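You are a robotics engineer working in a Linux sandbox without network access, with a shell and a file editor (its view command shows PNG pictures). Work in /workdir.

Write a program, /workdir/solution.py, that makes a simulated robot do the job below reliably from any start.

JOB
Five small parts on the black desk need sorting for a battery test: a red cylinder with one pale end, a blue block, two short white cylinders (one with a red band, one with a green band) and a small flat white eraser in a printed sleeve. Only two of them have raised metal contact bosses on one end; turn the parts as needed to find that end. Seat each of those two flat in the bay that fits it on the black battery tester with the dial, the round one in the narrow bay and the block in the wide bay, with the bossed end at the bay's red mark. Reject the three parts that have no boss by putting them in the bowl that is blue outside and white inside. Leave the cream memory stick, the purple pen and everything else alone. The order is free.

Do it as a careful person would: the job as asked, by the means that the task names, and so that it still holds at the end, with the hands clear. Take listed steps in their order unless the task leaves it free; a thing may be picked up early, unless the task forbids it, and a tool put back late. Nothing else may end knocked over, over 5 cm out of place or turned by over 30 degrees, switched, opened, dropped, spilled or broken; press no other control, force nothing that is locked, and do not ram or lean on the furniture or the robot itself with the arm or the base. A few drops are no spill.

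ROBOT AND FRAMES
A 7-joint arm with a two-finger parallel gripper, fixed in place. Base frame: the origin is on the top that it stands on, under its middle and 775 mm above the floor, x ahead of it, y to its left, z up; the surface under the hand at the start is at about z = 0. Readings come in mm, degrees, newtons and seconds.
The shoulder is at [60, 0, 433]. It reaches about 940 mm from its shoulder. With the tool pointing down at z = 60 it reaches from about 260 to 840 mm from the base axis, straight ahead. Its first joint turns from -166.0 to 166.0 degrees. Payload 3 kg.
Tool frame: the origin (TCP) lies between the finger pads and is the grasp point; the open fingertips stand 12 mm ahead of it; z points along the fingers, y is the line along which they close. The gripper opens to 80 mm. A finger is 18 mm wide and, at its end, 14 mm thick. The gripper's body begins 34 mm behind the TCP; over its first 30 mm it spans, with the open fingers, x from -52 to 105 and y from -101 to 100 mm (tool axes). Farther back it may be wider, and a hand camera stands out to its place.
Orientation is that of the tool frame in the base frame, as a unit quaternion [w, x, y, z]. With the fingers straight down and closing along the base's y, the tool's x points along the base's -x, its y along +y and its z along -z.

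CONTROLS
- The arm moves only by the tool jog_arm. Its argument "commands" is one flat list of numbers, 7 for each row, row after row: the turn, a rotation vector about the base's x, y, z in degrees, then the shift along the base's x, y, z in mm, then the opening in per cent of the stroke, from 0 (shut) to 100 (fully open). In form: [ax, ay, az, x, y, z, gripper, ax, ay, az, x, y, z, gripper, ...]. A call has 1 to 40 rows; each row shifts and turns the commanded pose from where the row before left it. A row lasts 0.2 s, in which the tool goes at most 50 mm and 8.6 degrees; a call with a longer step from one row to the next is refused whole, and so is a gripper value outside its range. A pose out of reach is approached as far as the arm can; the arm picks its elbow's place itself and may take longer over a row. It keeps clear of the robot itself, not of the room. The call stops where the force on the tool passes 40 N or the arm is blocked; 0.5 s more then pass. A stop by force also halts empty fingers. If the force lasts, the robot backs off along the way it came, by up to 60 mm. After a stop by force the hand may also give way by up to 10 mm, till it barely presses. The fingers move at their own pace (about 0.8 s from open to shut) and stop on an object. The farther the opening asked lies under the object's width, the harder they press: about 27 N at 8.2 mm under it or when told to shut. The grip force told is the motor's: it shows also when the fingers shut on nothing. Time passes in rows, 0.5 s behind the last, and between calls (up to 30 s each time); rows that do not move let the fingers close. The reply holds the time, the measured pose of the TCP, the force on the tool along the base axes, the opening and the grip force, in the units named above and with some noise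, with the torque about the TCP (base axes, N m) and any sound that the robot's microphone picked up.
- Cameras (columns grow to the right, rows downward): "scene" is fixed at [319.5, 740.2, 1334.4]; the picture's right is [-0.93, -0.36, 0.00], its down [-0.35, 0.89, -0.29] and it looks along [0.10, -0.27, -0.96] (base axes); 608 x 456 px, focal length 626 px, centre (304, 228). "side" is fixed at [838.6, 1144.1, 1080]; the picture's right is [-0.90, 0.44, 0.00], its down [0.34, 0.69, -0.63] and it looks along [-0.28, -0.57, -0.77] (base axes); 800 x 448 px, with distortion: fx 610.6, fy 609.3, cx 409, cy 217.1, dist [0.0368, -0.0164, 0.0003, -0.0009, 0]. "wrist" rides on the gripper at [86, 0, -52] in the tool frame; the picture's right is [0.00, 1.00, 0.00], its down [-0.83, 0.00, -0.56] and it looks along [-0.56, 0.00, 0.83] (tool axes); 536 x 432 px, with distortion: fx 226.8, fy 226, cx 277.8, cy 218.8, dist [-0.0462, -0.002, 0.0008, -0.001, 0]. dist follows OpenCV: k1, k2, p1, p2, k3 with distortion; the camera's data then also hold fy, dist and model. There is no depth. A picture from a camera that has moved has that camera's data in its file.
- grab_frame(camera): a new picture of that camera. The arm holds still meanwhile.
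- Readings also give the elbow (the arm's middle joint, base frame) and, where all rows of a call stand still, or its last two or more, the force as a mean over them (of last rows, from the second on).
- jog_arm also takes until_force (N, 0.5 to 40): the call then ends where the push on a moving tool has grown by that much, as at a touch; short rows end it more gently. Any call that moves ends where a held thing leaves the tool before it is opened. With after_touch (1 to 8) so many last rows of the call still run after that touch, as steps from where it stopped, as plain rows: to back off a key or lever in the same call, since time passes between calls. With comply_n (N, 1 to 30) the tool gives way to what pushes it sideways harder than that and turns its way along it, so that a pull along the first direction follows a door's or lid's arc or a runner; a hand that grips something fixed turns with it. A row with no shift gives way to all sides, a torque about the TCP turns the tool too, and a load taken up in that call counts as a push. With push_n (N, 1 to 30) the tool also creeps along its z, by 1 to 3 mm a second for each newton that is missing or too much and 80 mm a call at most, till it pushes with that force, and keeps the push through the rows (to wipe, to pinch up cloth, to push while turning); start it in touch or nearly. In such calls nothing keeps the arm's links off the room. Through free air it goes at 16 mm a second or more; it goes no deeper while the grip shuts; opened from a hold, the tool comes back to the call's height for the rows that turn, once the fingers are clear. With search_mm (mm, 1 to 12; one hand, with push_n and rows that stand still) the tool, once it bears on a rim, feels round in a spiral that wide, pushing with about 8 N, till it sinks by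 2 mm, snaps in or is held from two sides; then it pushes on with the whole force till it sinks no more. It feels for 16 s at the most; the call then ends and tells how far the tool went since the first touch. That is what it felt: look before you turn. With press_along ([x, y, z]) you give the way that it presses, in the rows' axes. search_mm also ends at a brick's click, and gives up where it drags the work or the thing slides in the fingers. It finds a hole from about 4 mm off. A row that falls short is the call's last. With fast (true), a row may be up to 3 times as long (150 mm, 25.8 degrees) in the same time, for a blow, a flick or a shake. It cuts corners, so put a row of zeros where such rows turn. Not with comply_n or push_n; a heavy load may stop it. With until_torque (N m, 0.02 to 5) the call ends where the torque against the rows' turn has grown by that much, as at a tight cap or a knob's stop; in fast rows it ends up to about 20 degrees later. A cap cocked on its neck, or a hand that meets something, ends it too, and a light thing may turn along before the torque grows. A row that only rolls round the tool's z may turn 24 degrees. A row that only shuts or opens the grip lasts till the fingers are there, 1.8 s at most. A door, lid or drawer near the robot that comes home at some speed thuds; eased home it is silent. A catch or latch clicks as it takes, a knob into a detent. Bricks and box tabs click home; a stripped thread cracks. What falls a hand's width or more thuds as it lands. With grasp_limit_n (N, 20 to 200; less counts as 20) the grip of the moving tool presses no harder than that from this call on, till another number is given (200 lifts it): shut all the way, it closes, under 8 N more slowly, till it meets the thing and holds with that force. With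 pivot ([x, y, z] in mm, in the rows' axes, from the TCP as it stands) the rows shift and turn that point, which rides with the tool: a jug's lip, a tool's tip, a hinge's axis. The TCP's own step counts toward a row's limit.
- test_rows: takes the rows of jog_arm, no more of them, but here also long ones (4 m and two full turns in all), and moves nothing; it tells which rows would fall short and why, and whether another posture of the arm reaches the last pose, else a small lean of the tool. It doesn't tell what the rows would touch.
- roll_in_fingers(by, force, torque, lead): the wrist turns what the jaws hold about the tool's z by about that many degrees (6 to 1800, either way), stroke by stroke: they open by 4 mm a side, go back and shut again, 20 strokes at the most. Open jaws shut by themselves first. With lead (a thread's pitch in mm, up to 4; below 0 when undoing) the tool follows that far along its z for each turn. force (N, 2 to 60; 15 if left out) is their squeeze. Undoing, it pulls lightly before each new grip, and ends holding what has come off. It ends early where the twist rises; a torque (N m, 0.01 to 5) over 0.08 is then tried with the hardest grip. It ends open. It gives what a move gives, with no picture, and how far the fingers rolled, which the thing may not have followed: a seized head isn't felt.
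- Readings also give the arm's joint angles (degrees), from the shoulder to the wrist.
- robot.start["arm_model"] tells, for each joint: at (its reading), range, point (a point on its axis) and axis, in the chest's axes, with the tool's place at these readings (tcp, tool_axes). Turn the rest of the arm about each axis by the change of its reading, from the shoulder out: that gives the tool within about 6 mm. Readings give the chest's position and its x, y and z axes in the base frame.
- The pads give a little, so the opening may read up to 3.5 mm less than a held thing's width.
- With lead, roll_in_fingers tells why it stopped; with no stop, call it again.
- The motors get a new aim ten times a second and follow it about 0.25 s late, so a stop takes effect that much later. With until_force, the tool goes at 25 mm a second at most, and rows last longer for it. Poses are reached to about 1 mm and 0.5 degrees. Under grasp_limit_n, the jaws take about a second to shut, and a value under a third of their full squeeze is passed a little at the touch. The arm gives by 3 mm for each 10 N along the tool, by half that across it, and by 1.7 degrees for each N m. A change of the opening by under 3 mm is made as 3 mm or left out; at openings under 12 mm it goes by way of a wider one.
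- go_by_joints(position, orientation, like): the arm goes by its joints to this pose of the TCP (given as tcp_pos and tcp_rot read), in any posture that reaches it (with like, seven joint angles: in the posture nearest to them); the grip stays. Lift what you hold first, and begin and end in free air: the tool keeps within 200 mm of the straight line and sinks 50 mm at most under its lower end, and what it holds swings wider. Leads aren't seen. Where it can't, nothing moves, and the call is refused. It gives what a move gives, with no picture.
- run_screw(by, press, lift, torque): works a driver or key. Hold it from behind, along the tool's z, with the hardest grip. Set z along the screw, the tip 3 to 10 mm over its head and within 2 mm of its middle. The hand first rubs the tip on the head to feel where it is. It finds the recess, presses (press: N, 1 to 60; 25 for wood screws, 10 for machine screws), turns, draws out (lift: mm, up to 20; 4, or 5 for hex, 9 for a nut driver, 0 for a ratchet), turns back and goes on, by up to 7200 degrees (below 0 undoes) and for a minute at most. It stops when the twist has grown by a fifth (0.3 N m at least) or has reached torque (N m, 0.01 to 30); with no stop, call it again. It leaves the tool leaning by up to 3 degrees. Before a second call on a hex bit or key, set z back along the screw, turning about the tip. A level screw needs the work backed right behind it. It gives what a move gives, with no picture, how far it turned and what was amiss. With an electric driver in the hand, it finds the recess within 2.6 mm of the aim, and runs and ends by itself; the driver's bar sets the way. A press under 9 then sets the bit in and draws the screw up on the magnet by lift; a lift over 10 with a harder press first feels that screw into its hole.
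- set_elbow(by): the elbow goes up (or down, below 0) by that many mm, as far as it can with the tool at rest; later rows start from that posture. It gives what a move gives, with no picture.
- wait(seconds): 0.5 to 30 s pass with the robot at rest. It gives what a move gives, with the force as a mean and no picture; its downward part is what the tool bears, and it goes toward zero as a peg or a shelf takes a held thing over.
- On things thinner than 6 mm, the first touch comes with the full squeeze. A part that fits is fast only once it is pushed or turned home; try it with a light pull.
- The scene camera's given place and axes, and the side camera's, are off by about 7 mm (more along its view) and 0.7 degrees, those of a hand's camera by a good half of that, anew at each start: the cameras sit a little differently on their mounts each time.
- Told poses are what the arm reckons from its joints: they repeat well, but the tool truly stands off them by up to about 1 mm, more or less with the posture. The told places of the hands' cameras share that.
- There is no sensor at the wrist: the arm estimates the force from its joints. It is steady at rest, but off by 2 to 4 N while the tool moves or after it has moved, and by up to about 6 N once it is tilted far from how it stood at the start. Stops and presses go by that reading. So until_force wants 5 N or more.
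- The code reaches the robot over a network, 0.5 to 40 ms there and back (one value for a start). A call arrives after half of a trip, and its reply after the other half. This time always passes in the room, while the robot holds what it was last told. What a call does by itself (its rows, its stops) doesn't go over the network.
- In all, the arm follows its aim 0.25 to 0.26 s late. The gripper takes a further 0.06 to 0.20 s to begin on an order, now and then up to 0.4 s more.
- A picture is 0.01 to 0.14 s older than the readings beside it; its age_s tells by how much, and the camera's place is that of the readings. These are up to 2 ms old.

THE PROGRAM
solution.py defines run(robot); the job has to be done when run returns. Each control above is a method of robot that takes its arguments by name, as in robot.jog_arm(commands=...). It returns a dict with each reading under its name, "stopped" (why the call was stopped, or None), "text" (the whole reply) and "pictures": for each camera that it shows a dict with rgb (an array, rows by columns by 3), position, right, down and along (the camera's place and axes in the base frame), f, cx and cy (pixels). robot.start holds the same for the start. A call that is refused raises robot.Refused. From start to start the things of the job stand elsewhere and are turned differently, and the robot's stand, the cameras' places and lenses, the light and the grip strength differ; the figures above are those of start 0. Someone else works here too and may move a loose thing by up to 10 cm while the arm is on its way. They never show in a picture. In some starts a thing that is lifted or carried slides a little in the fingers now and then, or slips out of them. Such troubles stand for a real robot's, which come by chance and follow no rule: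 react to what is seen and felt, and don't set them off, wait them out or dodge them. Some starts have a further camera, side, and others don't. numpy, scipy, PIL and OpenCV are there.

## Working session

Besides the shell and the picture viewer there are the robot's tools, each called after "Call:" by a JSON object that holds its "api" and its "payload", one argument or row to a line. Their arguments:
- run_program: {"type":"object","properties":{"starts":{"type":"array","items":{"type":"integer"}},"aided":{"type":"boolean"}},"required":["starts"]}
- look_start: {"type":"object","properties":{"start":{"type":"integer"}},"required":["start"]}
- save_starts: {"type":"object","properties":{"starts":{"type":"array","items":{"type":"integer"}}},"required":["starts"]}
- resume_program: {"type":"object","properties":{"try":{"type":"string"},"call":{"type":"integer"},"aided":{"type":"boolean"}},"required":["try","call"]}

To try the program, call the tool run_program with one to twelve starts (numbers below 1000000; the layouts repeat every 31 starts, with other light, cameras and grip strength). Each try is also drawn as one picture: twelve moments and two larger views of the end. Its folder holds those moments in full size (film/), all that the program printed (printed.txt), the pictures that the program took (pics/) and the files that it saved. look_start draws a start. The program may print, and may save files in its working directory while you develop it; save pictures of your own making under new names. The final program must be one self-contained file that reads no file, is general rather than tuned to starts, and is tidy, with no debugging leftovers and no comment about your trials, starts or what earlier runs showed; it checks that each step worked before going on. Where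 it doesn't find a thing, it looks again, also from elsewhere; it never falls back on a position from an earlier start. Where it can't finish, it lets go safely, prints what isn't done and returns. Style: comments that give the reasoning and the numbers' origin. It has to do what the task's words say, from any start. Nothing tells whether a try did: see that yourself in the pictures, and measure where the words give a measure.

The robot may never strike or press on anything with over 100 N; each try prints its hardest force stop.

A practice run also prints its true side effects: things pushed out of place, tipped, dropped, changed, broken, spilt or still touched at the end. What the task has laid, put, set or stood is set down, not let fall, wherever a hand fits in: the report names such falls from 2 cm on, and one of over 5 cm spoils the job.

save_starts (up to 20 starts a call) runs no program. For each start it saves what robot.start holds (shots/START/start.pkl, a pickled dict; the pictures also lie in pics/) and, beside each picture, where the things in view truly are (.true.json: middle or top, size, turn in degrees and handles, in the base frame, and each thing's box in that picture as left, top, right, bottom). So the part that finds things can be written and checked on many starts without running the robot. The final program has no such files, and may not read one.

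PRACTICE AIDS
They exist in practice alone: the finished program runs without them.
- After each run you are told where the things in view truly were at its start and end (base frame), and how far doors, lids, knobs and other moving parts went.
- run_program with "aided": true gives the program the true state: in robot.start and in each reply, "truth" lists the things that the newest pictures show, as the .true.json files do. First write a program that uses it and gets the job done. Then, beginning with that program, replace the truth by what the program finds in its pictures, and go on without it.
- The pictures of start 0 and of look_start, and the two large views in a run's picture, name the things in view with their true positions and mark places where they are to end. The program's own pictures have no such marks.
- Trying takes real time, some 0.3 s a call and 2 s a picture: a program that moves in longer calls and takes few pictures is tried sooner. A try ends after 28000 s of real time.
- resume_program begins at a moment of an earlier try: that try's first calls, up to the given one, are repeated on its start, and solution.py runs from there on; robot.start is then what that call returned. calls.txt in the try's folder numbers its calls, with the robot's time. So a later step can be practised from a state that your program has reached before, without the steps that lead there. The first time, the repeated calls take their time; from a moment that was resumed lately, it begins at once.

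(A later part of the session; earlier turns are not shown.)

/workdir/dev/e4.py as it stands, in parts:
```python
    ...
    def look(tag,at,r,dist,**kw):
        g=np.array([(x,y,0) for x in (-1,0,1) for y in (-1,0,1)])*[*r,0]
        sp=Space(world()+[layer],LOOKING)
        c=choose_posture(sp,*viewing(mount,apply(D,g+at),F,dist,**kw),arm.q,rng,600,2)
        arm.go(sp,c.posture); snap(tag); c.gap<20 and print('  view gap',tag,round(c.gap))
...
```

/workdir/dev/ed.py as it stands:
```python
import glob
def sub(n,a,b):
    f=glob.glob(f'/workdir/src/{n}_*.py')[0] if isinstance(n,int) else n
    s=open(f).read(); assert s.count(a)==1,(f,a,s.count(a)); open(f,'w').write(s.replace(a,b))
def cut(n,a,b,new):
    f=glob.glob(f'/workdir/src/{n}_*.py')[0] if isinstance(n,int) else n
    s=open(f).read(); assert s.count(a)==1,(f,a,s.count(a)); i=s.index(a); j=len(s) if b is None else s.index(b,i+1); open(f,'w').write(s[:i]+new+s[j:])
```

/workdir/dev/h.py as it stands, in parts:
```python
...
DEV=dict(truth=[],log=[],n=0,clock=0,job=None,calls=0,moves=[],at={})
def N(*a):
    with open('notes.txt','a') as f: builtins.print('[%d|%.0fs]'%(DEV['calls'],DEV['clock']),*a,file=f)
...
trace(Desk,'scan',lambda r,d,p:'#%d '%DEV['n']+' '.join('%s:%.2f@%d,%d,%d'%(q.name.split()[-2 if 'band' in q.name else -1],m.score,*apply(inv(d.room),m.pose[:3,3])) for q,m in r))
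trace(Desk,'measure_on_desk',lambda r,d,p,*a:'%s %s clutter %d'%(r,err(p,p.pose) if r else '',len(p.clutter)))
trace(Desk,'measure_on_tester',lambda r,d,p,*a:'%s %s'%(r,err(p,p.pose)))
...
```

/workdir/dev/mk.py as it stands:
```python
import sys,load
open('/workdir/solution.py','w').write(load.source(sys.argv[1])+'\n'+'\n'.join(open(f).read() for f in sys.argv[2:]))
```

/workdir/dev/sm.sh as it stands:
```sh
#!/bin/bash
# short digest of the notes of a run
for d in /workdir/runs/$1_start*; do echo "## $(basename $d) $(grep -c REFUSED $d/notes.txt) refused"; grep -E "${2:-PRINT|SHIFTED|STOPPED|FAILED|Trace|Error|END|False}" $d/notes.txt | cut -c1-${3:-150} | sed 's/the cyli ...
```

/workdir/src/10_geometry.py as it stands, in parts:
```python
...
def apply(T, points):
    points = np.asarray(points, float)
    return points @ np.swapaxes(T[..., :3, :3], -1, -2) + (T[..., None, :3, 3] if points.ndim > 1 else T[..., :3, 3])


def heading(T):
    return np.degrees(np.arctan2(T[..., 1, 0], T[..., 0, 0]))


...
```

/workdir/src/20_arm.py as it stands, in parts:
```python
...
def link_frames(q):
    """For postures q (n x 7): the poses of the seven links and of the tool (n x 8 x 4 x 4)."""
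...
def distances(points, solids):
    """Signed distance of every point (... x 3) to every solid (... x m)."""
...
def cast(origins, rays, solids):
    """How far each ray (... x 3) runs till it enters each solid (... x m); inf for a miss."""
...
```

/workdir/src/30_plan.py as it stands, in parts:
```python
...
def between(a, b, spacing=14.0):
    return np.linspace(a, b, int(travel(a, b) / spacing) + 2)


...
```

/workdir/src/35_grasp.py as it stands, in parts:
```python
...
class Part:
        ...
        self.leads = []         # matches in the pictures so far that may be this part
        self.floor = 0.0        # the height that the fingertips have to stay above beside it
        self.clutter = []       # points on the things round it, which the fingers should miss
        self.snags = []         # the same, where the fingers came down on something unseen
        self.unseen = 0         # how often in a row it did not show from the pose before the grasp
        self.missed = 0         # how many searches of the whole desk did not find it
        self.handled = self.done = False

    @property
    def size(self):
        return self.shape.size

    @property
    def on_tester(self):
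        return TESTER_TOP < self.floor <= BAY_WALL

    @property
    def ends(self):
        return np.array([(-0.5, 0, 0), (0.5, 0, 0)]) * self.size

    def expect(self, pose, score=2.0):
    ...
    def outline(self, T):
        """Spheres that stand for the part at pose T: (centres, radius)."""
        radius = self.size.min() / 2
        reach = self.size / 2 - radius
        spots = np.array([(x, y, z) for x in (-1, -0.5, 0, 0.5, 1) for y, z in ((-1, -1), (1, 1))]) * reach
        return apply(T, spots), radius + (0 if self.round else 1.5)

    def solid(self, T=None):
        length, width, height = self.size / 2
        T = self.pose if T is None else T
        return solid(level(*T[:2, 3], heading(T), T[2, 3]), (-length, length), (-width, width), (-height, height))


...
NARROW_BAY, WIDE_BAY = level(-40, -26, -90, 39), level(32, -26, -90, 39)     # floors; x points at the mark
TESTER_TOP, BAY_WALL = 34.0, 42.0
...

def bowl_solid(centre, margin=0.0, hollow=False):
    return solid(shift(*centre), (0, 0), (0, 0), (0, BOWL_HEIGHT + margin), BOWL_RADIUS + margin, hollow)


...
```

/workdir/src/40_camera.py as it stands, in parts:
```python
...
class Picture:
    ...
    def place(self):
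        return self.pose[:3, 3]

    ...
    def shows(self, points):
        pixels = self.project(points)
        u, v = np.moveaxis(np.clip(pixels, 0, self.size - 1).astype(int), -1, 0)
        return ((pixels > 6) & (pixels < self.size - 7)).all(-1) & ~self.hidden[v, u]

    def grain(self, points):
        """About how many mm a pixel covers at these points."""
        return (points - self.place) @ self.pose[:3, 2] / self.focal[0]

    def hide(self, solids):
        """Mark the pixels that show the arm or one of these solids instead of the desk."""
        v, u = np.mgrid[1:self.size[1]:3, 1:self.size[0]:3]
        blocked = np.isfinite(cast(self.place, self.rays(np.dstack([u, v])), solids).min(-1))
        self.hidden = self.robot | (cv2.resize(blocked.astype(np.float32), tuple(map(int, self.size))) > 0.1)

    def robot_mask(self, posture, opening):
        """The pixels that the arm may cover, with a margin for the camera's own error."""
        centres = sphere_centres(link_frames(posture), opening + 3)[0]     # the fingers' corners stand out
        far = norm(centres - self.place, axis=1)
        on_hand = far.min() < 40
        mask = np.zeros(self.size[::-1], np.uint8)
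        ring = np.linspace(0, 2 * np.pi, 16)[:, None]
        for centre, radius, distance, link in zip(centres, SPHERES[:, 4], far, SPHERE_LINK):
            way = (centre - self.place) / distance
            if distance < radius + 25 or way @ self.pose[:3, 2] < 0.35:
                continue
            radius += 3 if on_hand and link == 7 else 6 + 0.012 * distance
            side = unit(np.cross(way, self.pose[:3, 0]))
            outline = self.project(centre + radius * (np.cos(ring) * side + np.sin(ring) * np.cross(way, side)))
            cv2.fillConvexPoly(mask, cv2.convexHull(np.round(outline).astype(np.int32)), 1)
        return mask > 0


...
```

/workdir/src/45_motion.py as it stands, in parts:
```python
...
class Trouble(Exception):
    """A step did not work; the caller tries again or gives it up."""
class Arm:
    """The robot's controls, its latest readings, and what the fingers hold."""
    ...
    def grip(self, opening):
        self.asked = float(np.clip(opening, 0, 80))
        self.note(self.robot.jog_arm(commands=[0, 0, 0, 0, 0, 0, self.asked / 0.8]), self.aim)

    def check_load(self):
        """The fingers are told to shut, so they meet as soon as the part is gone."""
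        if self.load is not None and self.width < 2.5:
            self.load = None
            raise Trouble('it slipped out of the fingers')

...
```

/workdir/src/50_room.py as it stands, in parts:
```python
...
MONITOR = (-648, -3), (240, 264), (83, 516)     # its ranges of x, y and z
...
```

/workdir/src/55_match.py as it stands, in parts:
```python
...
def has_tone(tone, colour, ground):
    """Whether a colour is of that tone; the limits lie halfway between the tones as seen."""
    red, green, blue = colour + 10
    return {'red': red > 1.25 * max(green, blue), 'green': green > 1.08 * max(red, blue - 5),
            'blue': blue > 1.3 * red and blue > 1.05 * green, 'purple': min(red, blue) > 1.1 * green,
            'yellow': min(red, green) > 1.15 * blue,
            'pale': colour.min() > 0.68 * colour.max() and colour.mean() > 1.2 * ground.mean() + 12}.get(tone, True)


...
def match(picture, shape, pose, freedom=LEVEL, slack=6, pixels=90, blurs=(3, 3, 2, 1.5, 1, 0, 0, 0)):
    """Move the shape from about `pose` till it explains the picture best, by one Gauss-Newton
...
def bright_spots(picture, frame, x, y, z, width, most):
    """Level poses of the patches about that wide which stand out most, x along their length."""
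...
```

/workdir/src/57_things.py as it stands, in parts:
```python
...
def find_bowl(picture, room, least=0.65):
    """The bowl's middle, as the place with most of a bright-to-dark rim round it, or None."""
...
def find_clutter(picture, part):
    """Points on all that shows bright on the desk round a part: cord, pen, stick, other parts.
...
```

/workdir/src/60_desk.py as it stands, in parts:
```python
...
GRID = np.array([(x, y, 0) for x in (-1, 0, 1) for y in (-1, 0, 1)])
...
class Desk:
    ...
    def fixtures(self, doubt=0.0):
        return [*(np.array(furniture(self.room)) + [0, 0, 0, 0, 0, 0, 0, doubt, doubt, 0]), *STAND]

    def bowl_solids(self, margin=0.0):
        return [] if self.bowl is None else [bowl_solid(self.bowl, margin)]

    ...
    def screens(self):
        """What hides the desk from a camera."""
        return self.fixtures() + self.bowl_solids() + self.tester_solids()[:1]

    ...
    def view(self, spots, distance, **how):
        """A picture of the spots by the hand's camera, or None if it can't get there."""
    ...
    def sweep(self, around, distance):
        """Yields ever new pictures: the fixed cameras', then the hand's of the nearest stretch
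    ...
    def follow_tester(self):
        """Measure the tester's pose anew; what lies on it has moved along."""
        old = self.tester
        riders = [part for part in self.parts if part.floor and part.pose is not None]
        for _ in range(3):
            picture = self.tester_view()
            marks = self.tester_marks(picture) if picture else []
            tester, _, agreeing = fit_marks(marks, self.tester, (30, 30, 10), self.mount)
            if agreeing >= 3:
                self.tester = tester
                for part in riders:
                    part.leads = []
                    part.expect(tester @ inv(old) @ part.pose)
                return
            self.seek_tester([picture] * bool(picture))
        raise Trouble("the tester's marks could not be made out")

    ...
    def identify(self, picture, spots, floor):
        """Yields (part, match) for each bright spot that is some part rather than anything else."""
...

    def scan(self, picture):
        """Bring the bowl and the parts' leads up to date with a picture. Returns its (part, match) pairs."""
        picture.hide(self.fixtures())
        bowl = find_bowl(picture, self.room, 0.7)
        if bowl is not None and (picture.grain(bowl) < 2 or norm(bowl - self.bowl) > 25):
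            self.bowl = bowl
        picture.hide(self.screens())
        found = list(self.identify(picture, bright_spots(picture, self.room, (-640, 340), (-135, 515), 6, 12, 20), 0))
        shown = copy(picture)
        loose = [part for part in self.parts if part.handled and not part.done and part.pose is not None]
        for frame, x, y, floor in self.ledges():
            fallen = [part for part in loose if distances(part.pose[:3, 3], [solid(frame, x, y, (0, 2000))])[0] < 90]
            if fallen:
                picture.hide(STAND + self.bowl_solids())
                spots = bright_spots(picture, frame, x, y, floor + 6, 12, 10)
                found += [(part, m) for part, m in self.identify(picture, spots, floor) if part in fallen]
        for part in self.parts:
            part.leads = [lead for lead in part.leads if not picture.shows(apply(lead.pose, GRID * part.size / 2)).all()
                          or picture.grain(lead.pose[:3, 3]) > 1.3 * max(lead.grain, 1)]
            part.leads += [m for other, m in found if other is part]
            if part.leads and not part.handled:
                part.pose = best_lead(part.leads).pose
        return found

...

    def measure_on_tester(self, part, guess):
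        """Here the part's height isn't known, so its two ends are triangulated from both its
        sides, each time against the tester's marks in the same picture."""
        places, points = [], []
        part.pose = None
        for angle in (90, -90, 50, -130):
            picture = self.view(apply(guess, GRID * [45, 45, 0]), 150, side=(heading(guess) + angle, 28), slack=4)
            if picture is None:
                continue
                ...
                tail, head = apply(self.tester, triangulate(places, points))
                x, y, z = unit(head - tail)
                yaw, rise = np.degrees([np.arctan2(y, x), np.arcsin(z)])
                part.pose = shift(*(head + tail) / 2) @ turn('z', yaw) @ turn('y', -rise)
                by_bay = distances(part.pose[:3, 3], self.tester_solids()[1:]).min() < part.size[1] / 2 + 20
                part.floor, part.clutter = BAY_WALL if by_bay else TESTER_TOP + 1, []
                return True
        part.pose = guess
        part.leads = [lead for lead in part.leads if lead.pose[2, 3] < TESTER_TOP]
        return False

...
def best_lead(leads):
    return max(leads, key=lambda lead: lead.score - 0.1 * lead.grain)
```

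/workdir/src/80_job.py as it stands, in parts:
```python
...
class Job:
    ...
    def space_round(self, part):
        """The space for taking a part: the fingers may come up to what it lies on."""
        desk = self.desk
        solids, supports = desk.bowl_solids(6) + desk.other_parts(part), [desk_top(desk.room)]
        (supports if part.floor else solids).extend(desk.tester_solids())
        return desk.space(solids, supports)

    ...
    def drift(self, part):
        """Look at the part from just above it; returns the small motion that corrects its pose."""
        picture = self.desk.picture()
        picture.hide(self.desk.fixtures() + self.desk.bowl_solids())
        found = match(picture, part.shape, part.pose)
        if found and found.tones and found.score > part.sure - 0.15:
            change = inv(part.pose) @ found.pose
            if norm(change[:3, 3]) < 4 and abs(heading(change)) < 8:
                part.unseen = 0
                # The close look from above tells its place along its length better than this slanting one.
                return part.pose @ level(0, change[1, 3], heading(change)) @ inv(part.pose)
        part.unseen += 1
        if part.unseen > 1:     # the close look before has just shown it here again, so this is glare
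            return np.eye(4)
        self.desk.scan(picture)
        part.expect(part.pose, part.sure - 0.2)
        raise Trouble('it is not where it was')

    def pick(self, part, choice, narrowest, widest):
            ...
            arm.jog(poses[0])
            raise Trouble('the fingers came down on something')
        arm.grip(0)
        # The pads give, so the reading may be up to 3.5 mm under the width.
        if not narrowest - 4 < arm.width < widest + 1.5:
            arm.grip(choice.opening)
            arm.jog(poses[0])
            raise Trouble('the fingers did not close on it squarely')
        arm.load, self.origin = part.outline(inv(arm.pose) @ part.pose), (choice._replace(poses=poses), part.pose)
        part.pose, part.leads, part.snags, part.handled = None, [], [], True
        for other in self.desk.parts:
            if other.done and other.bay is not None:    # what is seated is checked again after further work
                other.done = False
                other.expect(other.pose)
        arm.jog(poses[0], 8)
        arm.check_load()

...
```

```bash
cd /workdir/dev; python3 - <<'E'
from ed import *
cut(40,"    def hide(self, solids):","    def robot_mask",'''    def hide(self, solids, floor=0.0):
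        """Mark the pixels that show the arm or one of these solids instead of the level `floor`."""
        v, u = np.mgrid[1:self.size[1]:3, 1:self.size[0]:3]
        rays = self.rays(np.dstack([u, v]))
        run = cast(self.place, rays, solids).min(-1)
        blocked = run * np.maximum(-rays[..., 2], 1e-3) < self.place[2] - floor - 1
        self.hidden = self.robot | (cv2.resize(blocked.astype(np.float32), tuple(map(int, self.size))) > 0.1)

''')
cut(60,"    def scan(self, picture):","    def measure_on_tester(",'''    def ledges(self, part):
        """The tops onto which a part may have dropped, near where it was last known to be,
        as (frame, range of x, range of y, height)."""
        if part.done or not part.handled or part.pose is None:
            return []
        tops = [(self.tester, (-80, 80), (-90, 90), NARROW_BAY[2, 3]), (self.room, MONITOR[0], (225, 280), MONITOR[2][1])]
        return [top for top in tops if distances(part.pose[:3, 3], [solid(*top[:3], (0, 2000))])[0] < 90]

    def scan(self, picture):
        """Bring the bowl and the parts' leads up to date with a picture. Returns its (part, match) pairs."""
        picture.hide(self.fixtures())
        bowl = find_bowl(picture, self.room, 0.7)
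        if bowl is not None and (picture.grain(bowl) < 2 or norm(bowl - self.bowl) > 25):
            self.bowl = bowl
        found = []
        for part in self.parts:
            for frame, x, y, floor in self.ledges(part):
                picture.hide(self.fixtures() + self.bowl_solids(), floor)
                spots = bright_spots(picture, frame, x, y, floor + 6, 12, 10)
                found += [pair for pair in self.identify(picture, spots, floor) if pair[0] is part]
        picture.hide(self.screens())
        found += self.identify(picture, bright_spots(picture, self.room, (-640, 340), (-135, 515), 6, 12, 20), 0)
        for part in self.parts:
            part.leads = [lead for lead in part.leads if not picture.shows(apply(lead.pose, GRID * part.size / 2)).all()
                          or picture.grain(lead.pose[:3, 3]) > 1.3 * max(lead.grain, 1)]
            part.leads += [m for other, m in found if other is part]
            if part.leads and not part.handled:
                part.pose = best_lead(part.leads).pose
        return found

    def search(self, part):
        """Yields pictures in which to look for a part, beginning where it was last known to be."""
        around = apply(self.room, (-130, 130, 0)) if part.pose is None else part.pose[:3, 3] * [1, 1, 0]
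        for frame, x, y, floor in self.ledges(part):
            u, v, _ = apply(inv(frame), around)
            picture = self.view(apply(frame, GRID * 50 + (np.clip(u, *x), np.clip(v, *y), floor + 10)), 220)
            if picture:
                yield picture
        yield from self.sweep(around, 260)

    def locate(self, part):
        """Set the part's pose from a close look at it. Leads are followed up first, each place
        from two sides at most; where there are none, the desk is searched."""
        pictures, tried = self.search(part), []

        def visits(lead):
            return sum(norm(lead.pose[:3, 3] - place) < 25 for place in tried)

        while len(tried) < 10:
            leads = [lead for lead in part.leads if visits(lead) < 2]
            if leads:
                lead = best_lead(leads)
                part.shape = lead.shape
                if is_on_tester(lead.pose):
                    if self.measure_on_tester(part, lead.pose):
                        return
                elif self.measure_on_level(part, lead.pose, visits(lead)):
                    return
                tried.append(lead.pose[:3, 3])
                continue
            picture = next(pictures, None)
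            if picture is None:
                break
            self.scan(picture)
        part.missed += 1
        raise Trouble('it was not found')

    def measure_on_level(self, part, guess, again):
        # The first look is from the end with the bosses; a second from aside, in case of glare.
        side = (heading(guess) + 110 * again, 15 * (part.bay is not None or again))
        picture = self.view(apply(guess, GRID * [25, 15, 0]), 160, side=side)
        if picture is None:
            return False
        # At the picture's edge things are seen too slantwise to be sure of them; they get their own look.
        found = [m for other, m in self.scan(picture) if other is part and not is_on_tester(m.pose)
                 and m.score > part.sure and m.seen > 0.9 and m.grain < 1.2 and norm((m.pose - guess)[:3, 3]) < 45]
        if found:
            part.shape, part.pose = best_lead(found)[:2]
            part.floor = round(part.pose[2, 3] - part.size[2] / 2)
            part.clutter = [] if part.floor else find_clutter(picture, part)
        return bool(found)

''')
sub(35,"""    @property
    def on_tester(self):
        return TESTER_TOP < self.floor <= BAY_WALL

""","")
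sub(35,"def bowl_solid(","""def is_on_tester(pose):
    return pose is not None and TESTER_TOP < pose[2, 3] < 2 * BAY_WALL


def bowl_solid(""")
sub(60,"riders = [part for part in self.parts if part.floor and part.pose is not None]","riders = [part for part in self.parts if is_on_tester(part.pose)]")
sub(60,"part.leads = [lead for lead in part.leads if lead.pose[2, 3] < TESTER_TOP]","part.leads = [lead for lead in part.leads if not is_on_tester(lead.pose)]")
sub(80,"(supports if part.floor else solids)","(supports if is_on_tester(part.pose) else solids)")
sub(80,"picture.hide(self.desk.fixtures() + self.desk.bowl_solids())\n        found = match(picture, part.shape","picture.hide(self.desk.fixtures() + self.desk.bowl_solids(), part.floor)\n        found = match(picture, part.shape")
sub(80,"""        arm.load, self.origin = part.outline(inv(arm.pose) @ part.pose), (choice._replace(poses=poses), part.pose)
""","""        held = inv(arm.pose) @ part.pose
        held[1, 3] = 0      # the fingers have centred it
        arm.load, self.origin = part.outline(held), (choice._replace(poses=poses), arm.pose @ held)
""")
sub(55,"""'pale': colour.min() > 0.68 * colour.max()""","""'pale': colour.min() > 0.65 * colour.max()""")
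s=open('h.py').read().replace("measure_on_desk","measure_on_level"); open('h.py','w').write(s)
E
cat > inj.py <<'E'
# ---- DEV: drop parts on purpose
_st=Arm.step_to
IRNG=np.random.default_rng(SEED if 'SEED' in globals() else 0)
DROPPED=set()
def st(a,q):
    name=DEV.get('part')
    if a.load is not None and name not in DROPPED and name in DROP:
        job=DEV['job']; way=between(a.q,q,8); P=apply(inv(job.desk.room),link_frames(way)[:,7,:3,3])
        hit=[i for i in range(len(way)) if DROP[name](P[i],job)]
        if hit:
            DROPPED.add(name); _st(a,way[hit[0]]); N('INJECT drop at',P[hit[0]])
            a.grip(a.width+25); a.grip(0); a.check_load()
    return _st(a,q)
Arm.step_to=st
E
cat > d1.py <<'E'
DROP={'the eraser':lambda p,j:p[1]<256 and p[2]>520,
 'the red cylinder':lambda p,j:p[0]>-70,
 'the blue block':lambda p,j:p[0]>-100}
E
python3 mk.py 99 h.py d1.py inj.py;  awk 'length>120{print FILENAME": "FNR": "length}' ../src/*.py
```

```text
../src/60_desk.py: 229: 122
```

Call:
{"api": "run_program", "payload": {
  "starts": [119,130],
  "aided": true
}}

```text
start 119: the program ran to its end; ended at 727 s after 249 calls; force stops 0; side effects: none; picture: runs/036_start119/film.png
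truly, at the start (base frame, mm): aa cell middle [314.0, 353.0, 7.0], turned 25.0 degrees; tester cell bay top [222.0, 231.0, 37.0], turned -135.0 degrees; nine volt battery middle [354.0, 252.0, 9.0], turned 65.0 degrees; tester nine volt bay top [171.0, 180.0, 37.0], turned -135.0 degrees; cartridge fuse middle [382.0, 325.0, 5.0], turned -135.0 degrees; cereal bowl middle [417.0, 446.0, 34.0], turned -135.0 degrees; cartridge fuse middle [230.0, 340.0, 5.0], turned -115.0 degrees; eraser middle [597.0, 40.0, 4.0], turned 99.0 degrees; battery tester middle [212.0, 184.0, 23.0], turned -135.0 degrees; battery tester button middle [215.0, 113.0, 38.0], slid to -0.0 (shut 0.0, open 3.0); piano a sharp one key middle [-16.0, 658.0, 18.0], slid to -0.0 (shut 0.0, open 9.0); piano c sharp two key middle [-57.0, 651.0, 18.0], slid to -0.0 (shut 0.0, open 9.0); piano d sharp two key middle [-84.0, 646.0, 18.0], slid to -0.0 (shut 0.0, open 9.0); piano a one key middle [-6.0, 690.0, 6.0], slid to -0.0 (shut 0.0, open 9.0); piano b one key middle [-33.0, 692.0, 6.0], slid to -0.0 (shut 0.0, open 9.0); piano f sharp two key middle [-126.0, 639.0, 18.0], slid to -0.0 (shut 0.0, open 9.0)
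truly, at the end (base frame, mm): aa cell middle [222.0, 233.0, 46.0], turned -136.0 degrees; tester cell bay top [222.0, 231.0, 37.0], turned -135.0 degrees; nine volt battery middle [171.0, 179.0, 48.0], turned -135.0 degrees; tester nine volt bay top [171.0, 180.0, 37.0], turned -135.0 degrees; cartridge fuse middle [395.0, 450.0, 13.0], turned -19.0 degrees; cereal bowl middle [417.0, 446.0, 34.0], turned -135.0 degrees; cartridge fuse middle [432.0, 444.0, 13.0], turned 33.0 degrees; eraser middle [411.0, 439.0, 16.0], turned -22.0 degrees; headphones middle [624.0, 497.0, 44.0], turned 177.0 degrees; pen middle [441.0, 248.0, 5.0], turned -129.0 degrees; middle desk drawer middle [463.0, 409.0, -89.0], slid to 0.0 (shut 0.0, open 312.0); white charging cord middle [521.0, 247.0, 2.0]; sticky note middle [672.0, 306.0, 62.0], turned -135.0 degrees; sticky note middle [552.0, 185.0, 62.0], turned -135.0 degrees; battery tester middle [212.0, 184.0, 23.0], turned -135.0 degrees; sticky note middle [484.0, 118.0, 70.0], turned -135.0 degrees
truly, parts that move: battery tester button slides from 0 (shut) to 3 (open) mm: -0 at the start, -0 to -0 on the way, -0 at the end; piano a sharp one key slides from 0 (shut) to 9 (open) mm: -0 at the start, -0 to -0 on the way, -0 at the end; piano c sharp two key slides from 0 (shut) to 9 (open) mm: -0 at the start, -0 to -0 on the way, -0 at the end; piano d sharp two key slides from 0 (shut) to 9 (open) mm: -0 at the start, -0 to -0 on the way, -0 at the end; piano a one key slides from 0 (shut) to 9 (open) mm: -0 at the start, -0 to -0 on the way, -0 at the end; piano b one key slides from 0 (shut) to 9 (open) mm: -0 at the start, -0 to -0 on the way, -0 at the end; piano f sharp two key slides from 0 (shut) to 9 (open)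 mm: -0 at the start, -0 to -0 on the way, -0 at the end; computer power button slides from 0 (shut) to 3 (open) mm: -0 at the start, -0 to -0 on the way, -0 at the end

start 130: the program ran to its end; ended at 720 s after 251 calls; force stops 1, the hardest at 40 N; side effects: none; picture: runs/036_start130/film.png
truly, at the start (base frame, mm): aa cell middle [314.0, 353.0, 7.0], turned 25.0 degrees; tester cell bay top [222.0, 231.0, 37.0], turned -135.0 degrees; nine volt battery middle [354.0, 252.0, 9.0], turned 65.0 degrees; tester nine volt bay top [171.0, 180.0, 37.0], turned -135.0 degrees; cartridge fuse middle [382.0, 325.0, 5.0], turned -135.0 degrees; cereal bowl middle [417.0, 446.0, 34.0], turned -135.0 degrees; cartridge fuse middle [230.0, 340.0, 5.0], turned -115.0 degrees; eraser middle [581.0, 74.0, 4.0], turned -30.0 degrees; white charging cord middle [521.0, 247.0, 2.0]
truly, at the end (base frame, mm): aa cell middle [221.0, 232.0, 46.0], turned -136.0 degrees; tester cell bay top [222.0, 231.0, 37.0], turned -135.0 degrees; nine volt battery middle [171.0, 181.0, 48.0], turned -136.0 degrees; tester nine volt bay top [171.0, 180.0, 37.0], turned -135.0 degrees; cartridge fuse middle [425.0, 455.0, 13.0], turned -68.0 degrees; cereal bowl middle [417.0, 446.0, 34.0], turned -135.0 degrees; cartridge fuse middle [407.0, 463.0, 13.0], turned 138.0 degrees; eraser middle [419.0, 436.0, 12.0], turned -156.0 degrees; battery tester middle [212.0, 184.0, 23.0], turned -135.0 degrees; sticky note middle [484.0, 118.0, 70.0], turned -135.0 degrees; pen middle [441.0, 248.0, 5.0], turned -129.0 degrees; battery tester button middle [215.0, 113.0, 38.0], slid to -0.0 (shut 0.0, open 3.0); sticky note middle [428.0, 62.0, 69.0], turned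 -135.0 degrees; sticky note middle [552.0, 185.0, 62.0], turned -135.0 degrees; white charging cord middle [521.0, 247.0, 2.0]; sticky note middle [672.0, 306.0, 62.0], turned -135.0 degrees
truly, parts that move: middle desk drawer slides from 0 (shut) to 312 (open) mm: 0 at the start, 0 to 0 on the way, 0 at the end; battery tester button slides from 0 (shut) to 3 (open) mm: -0 at the start, -0 to -0 on the way, -0 at the end; battery tester needle turns from 0 (shut) to 76 (open) degrees: -0 at the start, -0 to -0 on the way, -0 at the end; camera record button slides from 0 (shut) to 3 (open) mm: -0 at the start, -0 to -0 on the way, -0 at the end; interface mute button slides from 0 (shut) to 3 (open) mm: -0 at the start, -0 to -0 on the way, -0 at the end; interface phantom power button slides from 0 (shut) to 3 (open) mm: -0 at the start, -0 to -0 on the way, -0 at the end; piano a sharp one key slides from 0 (shut) to 9 (open) mm: -0 at the start, -0 to -0 on the way, -0 at the end; piano a one key slides from 0 (shut) to 9 (open) mm: -0 at the start, -0 to -0 on the way, -0 at the end
```

```bash
cd /workdir/dev; ./sm.sh 036 "fit_notes|INJ|PRINT|STOPPED|FAILED|Trace|Error|END|SHIFT|measure_on|is_seated" 170
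```

```text
## 036_start119 0 refused
[15|23s] fit_notes #8 doubt 0.0 end [ 1.  -1.4] -0.2deg
[17|43s] measure_on_level True err [-0.5  0.3  0. ] 0deg tilt 90 clutter 108
[39|85s] measure_on_level True err [0.2 0.2 0. ] 0deg tilt 90 clutter 1013
[65|138s] measure_on_level True err [ 0.7 -0.  -0.5] -0deg tilt 0 clutter 0
[86|211s] INJECT drop at [-282.9  248.6  545.9]
[88|213s]  the eraser: it slipped out of the fingers.
[92|233s] measure_on_level True err [-0.4  0.2  0.5] 0deg tilt 0 clutter 0
[113|281s] measure_on_level True err [-0.2 -1.   0. ] 0deg tilt 90 clutter 0
[123|320s] INJECT drop at [-66.6 -21.9  80. ]
[125|322s]  the red cylinder: it slipped out of the fingers.
[129|338s] measure_on_level True err [0.1 0.3 0. ] -1deg tilt 90 clutter 474
[150|388s] measure_on_tester True err [-1.2  0.2  1.9] -0deg tilt 90
[150|388s] is_seated True ends [ 0.5 -1.6  1.8  0.5 -2.7  2. ] true (([ 1.4, -1.5,  7. ]), -1, 90, [37.0, 55.0])
[152|390s] measure_on_level True err [ 0.   0.4 -0.5] 0deg tilt 90 clutter 0
[163|439s] INJECT drop at [-98.8   1.9  87. ]
[165|441s]  the blue block: it slipped out of the fingers.
[169|463s] measure_on_level True err [-0.1  0.9 -0.5] -0deg tilt 90 clutter 0
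[178|504s]  the blue block: the fingers did not close on it squarely.
[180|506s] measure_on_level True err [ 0.3  0.5 -0.5] -0deg tilt 90 clutter 0
[188|544s]  the blue block: there is no room for the hand.
[191|555s] STOPPED jog_arm  5  [-0.1, -1.2, 0.5] [295.1, 240.2, 23.7]
[198|567s] measure_on_tester True err [-1.1  0.1  1.8] -0deg tilt 90
[198|567s] is_seated True ends [ 0.6 -1.4  2.   0.5 -2.3  1.6] true (([ 1.4, -1.5,  7. ]), -1, 90, [37.0, 55.0])
[200|569s] measure_on_level True err [ 0.1 -0.3 -0.5] 1deg tilt 90 clutter 0
[211|624s]  the blue block: there is no room for the hand.
[220|647s] measure_on_level True err [-0.8  0.1 -0.5] -0deg tilt 90 clutter 0
[242|715s] measure_on_tester True err [-0.4  0.  -0.2] 0deg tilt 90
[242|715s] is_seated True ends [-0.7 -0.   0.9 -0.7 -0.1 -0.2] true (([-0.7,  0.8,  9. ]), 0, 90, [39.0, 56.0])
[246|721s] measure_on_tester True err [-0.9  0.4  1.6] 0deg tilt 90
[246|721s] is_seated True ends [ 0.4 -1.6  1.8  0.4 -2.3  1.5] true (([ 1.4, -1.5,  7. ]), -1, 90, [37.0, 55.0])
[249|727s] END cpu 551
## 036_start130 0 refused
[19|32s] fit_notes #8 doubt 0.0 end [ 0.4 -2.8] -0.4deg
[21|52s] measure_on_level True err [-1.   0.2  0. ] -1deg tilt 90 clutter 96
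[44|95s] measure_on_level True err [ 0.8 -0.5  0. ] -0deg tilt 90 clutter 394
[70|149s] measure_on_level True err [-1.   0.2 -0.5] -0deg tilt 0 clutter 0
[85|203s] INJECT drop at [-302.3  246.6  538.3]
[87|206s]  the eraser: it slipped out of the fingers.
[92|236s] measure_on_level True err [0.2 0.  0.5] 0deg tilt 180 clutter 0
[95|256s]  the eraser: it is not where it was.
[97|271s] measure_on_level False  clutter 0
[99|286s] measure_on_level True err [0.3 0.1 0.5] -0deg tilt 180 clutter 0
[123|334s] measure_on_level True err [-0.1  0.1  0. ] -0deg tilt 90 clutter 0
[137|380s] INJECT drop at [-63.4 -18.5  85.1]
[139|382s]  the red cylinder: it slipped out of the fingers.
[145|406s] measure_on_tester True err [-0.3 -0.1  1.9] -1deg tilt 90
[145|406s] is_seated False ends [-17.4 -19.5  -3.3 -17.4 -21.1  -3. ] true (([-17. , -19.9,   2. ]), -1, 90, [33.0, 49.0])
[152|443s] STOPPED jog_arm  1  [0.4, 0.1, 3.8] [245.0, 237.9, 61.5]
[154|445s]  the red cylinder: the fingers did not close on it squarely.
[158|450s] measure_on_tester True err [-1.1 -0.7  1.1] -1deg tilt 90
[158|450s] is_seated False ends [-17.1 -25.7  -4.8 -17.4 -21.1  -3. ] true (([-16.3, -22. ,   2. ]), 6, 90, [32.0, 50.0])
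[178|506s] measure_on_tester True err [-0.9  0.   1.4] -0deg tilt 90
[178|506s] is_seated True ends [-0.  -2.6  1.5 -0.  -2.7  1.4] true (([ 0.7, -2.2,  7. ]), 0, 90, [37.0, 55.0])
[180|508s] measure_on_level True err [ 0.6 -0.9 -0.5] -0deg tilt 90 clutter 0
[190|559s] INJECT drop at [-97.3   1.4  70. ]
[192|561s]  the blue block: it slipped out of the fingers.
[196|591s] measure_on_level True err [ 0.2  0.5 -0.5] -0deg tilt 90 clutter 0
[219|660s] measure_on_tester True err [ 0.3 -0.6 -0.2] -0deg tilt 90
[219|660s] is_seated True ends [ 1.6 -0.5  0.5  1.6 -1.3  0.1] true (([ 0.7, -0.6,  9. ]), -1, 90, [39.0, 56.0])
[223|668s] measure_on_tester True err [-1.1 -0.5  1.7] -1deg tilt 90
[223|668s] is_seated False ends [-0.1 -2.7  1.1 -0.1 -3.6  2.2] true (([ 0.7, -2.2,  7. ]), 0, 90, [37.0, 55.0])
[243|705s] measure_on_tester True err [-0.4 -0.2  1. ] -0deg tilt 90
[243|705s] is_seated True ends [ 1.4 -0.   1.   1.4 -0.8  1. ] true (([ 1.4, -0.1,  7. ]), -1, 90, [38.0, 54.0])
[248|714s] measure_on_tester True err [ 0.5 -0.6 -0.6] -0deg tilt 90
[248|714s] is_seated True ends [ 1.6 -0.7  0.1  1.6 -1.7 -0.3] true (([ 0.7, -0.6,  9. ]), -1, 90, [39.0, 56.0])
[251|720s] END cpu 503
```

```bash
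cd /workdir; wc -l src/*; cat src/80_job.py
```

```text
    80 src/10_geometry.py
   151 src/20_arm.py
   250 src/30_plan.py
   219 src/35_grasp.py
   132 src/40_camera.py
   105 src/45_motion.py
   117 src/50_room.py
   219 src/55_match.py
   183 src/57_things.py
   348 src/60_desk.py
   248 src/80_job.py
  2052 total
# ======================================================================================
# The job.
# ======================================================================================

TOUCH = 8.0         # N; the force reading wanders by up to 6 N while the tool moves


class Job:
    def __init__(self, robot):
        self.arm = Arm(robot)
        self.desk = Desk(self.arm)
        self.origin = None      # the Choice by which the held part was picked up, and its pose then

    def space_round(self, part):
        """The space for taking a part: the fingers may come up to what it lies on."""
        desk = self.desk
        solids, supports = desk.bowl_solids(6) + desk.other_parts(part), [desk_top(desk.room)]
        (supports if is_on_tester(part.pose) else solids).extend(desk.tester_solids())
        return desk.space(solids, supports)

    def space_at_bay(self, part):
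        desk = self.desk
        return desk.space([desk_top(desk.room)] + desk.bowl_solids(6) + desk.other_parts(part), desk.tester_solids())

    def go(self, choice):
        if choice is None:
            raise Trouble('there is no room for the hand')
        if not self.arm.go(self.desk.free_air(), choice.posture):
            raise Trouble('no clear way was found')

    def drift(self, part):
        """Look at the part from just above it; returns the small motion that corrects its pose."""
        picture = self.desk.picture()
        picture.hide(self.desk.fixtures() + self.desk.bowl_solids(), part.floor)
        found = match(picture, part.shape, part.pose)
        if found and found.tones and found.score > part.sure - 0.15:
            change = inv(part.pose) @ found.pose
            if norm(change[:3, 3]) < 4 and abs(heading(change)) < 8:
                part.unseen = 0
                # The close look from above tells its place along its length better than this slanting one.
                return part.pose @ level(0, change[1, 3], heading(change)) @ inv(part.pose)
        part.unseen += 1
        if part.unseen > 1:     # the close look before has just shown it here again, so this is glare
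            return np.eye(4)
        self.desk.scan(picture)
        part.expect(part.pose, part.sure - 0.2)
        raise Trouble('it is not where it was')

    def pick(self, part, choice, narrowest, widest):
        arm = self.arm
        if choice is not None and choice.opening < arm.width:
            arm.grip(choice.opening)
        self.go(choice)
        if arm.asked != choice.opening:
            arm.grip(choice.opening)
        drift = self.drift(part)
        part.pose, poses = drift @ part.pose, drift @ choice.poses
        if not arm.can_jog(poses[2]):
            arm.shunned.append(choice.posture)
            raise Trouble('the arm does not reach it')
        arm.jog(poses[1], 6, TOUCH)
        if arm.jog(poses[2], 3, TOUCH) > CORD + 1:
            tips = apply(arm.pose, [(x, side * (arm.width / 2 + 7), FINGERTIP) for x in (-5, 5) for side in (-1, 1)])
            part.snags += tips.tolist()
            arm.jog(poses[0])
            raise Trouble('the fingers came down on something')
        arm.grip(0)
        # The pads give, so the reading may be up to 3.5 mm under the width.
        if not narrowest - 4 < arm.width < widest + 1.5:
            arm.grip(choice.opening)
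            arm.jog(poses[0])
            raise Trouble('the fingers did not close on it squarely')
        held = inv(arm.pose) @ part.pose
        held[1, 3] = 0      # the fingers have centred it
        arm.load, self.origin = part.outline(held), (choice._replace(poses=poses), arm.pose @ held)
        part.pose, part.leads, part.snags, part.handled = None, [], [], True
        for other in self.desk.parts:
            if other.done and other.bay is not None:    # what is seated is checked again after further work
                other.done = False
                other.expect(other.pose)
        arm.jog(poses[0], 8)
        arm.check_load()

    def back_off(self, poses):
        for pose in poses[1::-1]:
            self.arm.jog(pose, 6)

    def let_go(self, opening, poses):
        self.arm.grip(opening)
        self.arm.load = None
        self.back_off(poses)

    def reject(self, part):
        arm, desk = self.arm, self.desk
        choice = arm.choose(self.space_round(part), *any_grasp(part), 3000)
        skew = abs(wrap(choice.x[0], 180)) if choice else 0
        self.pick(part, choice, part.size[1], part.size[1] if skew < 25 else norm(part.size[:2]))
        for _ in range(4):
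            space = desk.space([bowl_solid(desk.bowl, hollow=True)] + desk.tester_solids(), [desk_top(desk.room)])
            choice = arm.choose(space, *laying(desk.bowl, arm.width + 10), 600, hurry=3)
            self.go(choice)
            before = desk.picture()
            before.hide(desk.fixtures())
            bowl = find_bowl(before, desk.room, 0.5)        # from so near, less of the rim shows
            if bowl is None or norm(bowl - desk.bowl) > 120:
                desk.seek_bowl([])
            elif norm(bowl - desk.bowl) > 6:
                desk.bowl = bowl
            elif not arm.can_jog(choice.poses[-1]):
                arm.shunned.append(choice.posture)
            else:
                arm.jog(choice.poses[-1], 5, TOUCH)
                self.let_go(choice.opening, choice.poses)
                after = desk.picture()
                after.hide(desk.fixtures())
                if new_in_bowl(before, after, desk.bowl) < 30:
                    raise Trouble('it is not seen in the bowl')
                part.done = True
                return
        raise Trouble('the hand did not get into the bowl')

    def plan_hold(self, part):
        """The hold that suits both the place where the part lies and its bay, with the Choice for taking it."""
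        arm, bay = self.arm, self.desk.tester @ part.bay
        here, there = self.space_round(part), self.space_at_bay(part)
        plans = []
        for flip in (0, 180):
            def family(x):
                pitch, along, depth, skew, lean, roll, tail = x.T
                hold = side_hold(part, flip, pitch, along, depth)
                taking, wide, merit = side_grasp(part, hold, along, skew, lean)
                poses, opening, seat_merit = seating(part, bay, hold, roll, tail)
                merit = merit + worth(here.hand_clearance(taking[:, -1], wide)) + hold_merit(part, pitch, along, depth)
                return poses, opening, merit + seat_merit

            depths = (8.5, 12.5) if part.round else (4, 12)
            bounds = [(-30, 40), (-18, 18), depths, *SKEW_AND_LEAN, *seat_bounds(part)[:2]]
            seat = arm.choose(there, family, bounds, 3000)
            if seat:
                hold = side_hold(part, flip, *seat.x[:3])
                take = arm.choose(here, lambda x: side_grasp(part, hold, seat.x[1], *x.T), SKEW_AND_LEAN, 300)
                if take:
                    plans.append((seat.score + take.score, hold, take))
        return max(plans, key=lambda plan: plan[0], default=(0, None, None))[1:]

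    def seat(self, part):
        arm, desk = self.arm, self.desk
        hold, choice = self.plan_hold(part)
        self.pick(part, choice, part.size[1], part.size[1])
        measured = False
        for _ in range(5):
            space = self.space_at_bay(part)
            choice = arm.choose(space, lambda x: seating(part, desk.tester @ part.bay, hold, *x.T),
                                seat_bounds(part), 300, hurry=3)
            self.go(choice)
            picture = desk.picture()
            # A slide is measured to about 1.3 mm, so a small one is mostly the measure's own error.
            slide = find_slide(picture, part, hold)
            hold = shift(-slide if abs(slide) > 2.5 else -slide / 3) @ hold
            if not desk.check_tester(picture, [part.solid(arm.pose @ inv(hold))]) and not measured:
                desk.follow_tester()
                measured = True
                continue
            poses = seating(part, desk.tester @ part.bay, hold, *choice.x[:, None])[0][0]
            posture, reached = solve_postures(poses[-1], [arm.q])
            if not reached[0] or space.clearance(posture, choice.opening)[0] < LEAST_GAP:
                continue
            if not arm.can_jog(poses[-1]):
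                arm.shunned.append(choice.posture)
                continue
            arm.jog(poses[1], 4, TOUCH)
            missing = arm.jog(poses[-1], 2, TOUCH)
            if missing < 2 and arm.width > 2.5:
                self.let_go(choice.opening, poses)
                part.floor = BAY_WALL
                part.expect(desk.tester @ part.bay @ shift(z=part.size[2] / 2))
                return
            self.back_off(poses)
            arm.check_load()
        raise Trouble('it did not go into its bay')

    def lay_flat(self, part):
        choice = self.arm.choose(self.space_round(part), *toppling(part), 300)
        self.pick(part, choice, part.size[0], part.size[0])
        choice, pose = self.origin
        self.arm.jog(choice.poses[3], 6, TOUCH)
        self.arm.jog(choice.poses[5], 3, TOUCH)
        self.let_go(choice.opening, choice.poses[3:])
        part.shape = part.shapes[0]
        part.expect(pose)

    def put_back(self, part):
        """Set the held part down where it came from, or else right below."""
        arm = self.arm
        choice, pose = self.origin
        try:
            poses = choice.poses if arm.go(self.desk.free_air(), choice.posture) else None
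        except Trouble:     # it slipped out on the way
            return
        if poses is None:
            poses = np.array([arm.pose, arm.pose, shift(z=FINGERTIP - arm.pose[2, 3]) @ arm.pose])
        arm.jog(poses[1], 6, TOUCH)
        arm.jog(poses[2], 4, TOUCH)
        part.expect(arm.pose @ inv(choice.poses[2]) @ pose)
        self.let_go(choice.opening, poses)

    def attempt(self, part):
        """One try at a part. A seated part counts as done only once it is measured to be."""
        desk = self.desk
        try:
            desk.locate(part)
            if part.bay is None:
                self.reject(part)
            elif part.shape is not part.shapes[0]:
                self.lay_flat(part)
            elif desk.is_seated(part):
                part.done = True
            else:
                self.seat(part)
                desk.locate(part)
                part.done = desk.is_seated(part)
        except (Trouble, self.arm.robot.Refused) as trouble:
            print(f'Trouble with {part.name}: {trouble}.')
            if self.arm.load is not None:
                self.put_back(part)
            if part.pose is None and part.handled:      # the search begins where it left the hand
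                part.pose, part.floor = level(*self.arm.pose[:2, 3], 0, part.size[2] / 2), 0.0

    def sort(self):
        """A part that resists three tries waits for the next round, when its neighbours are gone."""
        for _ in range(3):
            for part in self.desk.parts:
                for _ in range(3):
                    if not part.done and part.missed < 2:
                        self.attempt(part)


def run(robot):
    job = Job(robot)
    try:
        job.desk.get_bearings()
        job.sort()
        job.desk.overview()     # this takes the hand well clear
    except (Trouble, robot.Refused) as trouble:
        print(f'Giving up: {trouble}.')
    for part in job.desk.parts:
        if not part.done:
            print(f'Not done: {part.name} is not known to be in', 'the bowl.' if part.bay is None else 'its bay.')
```

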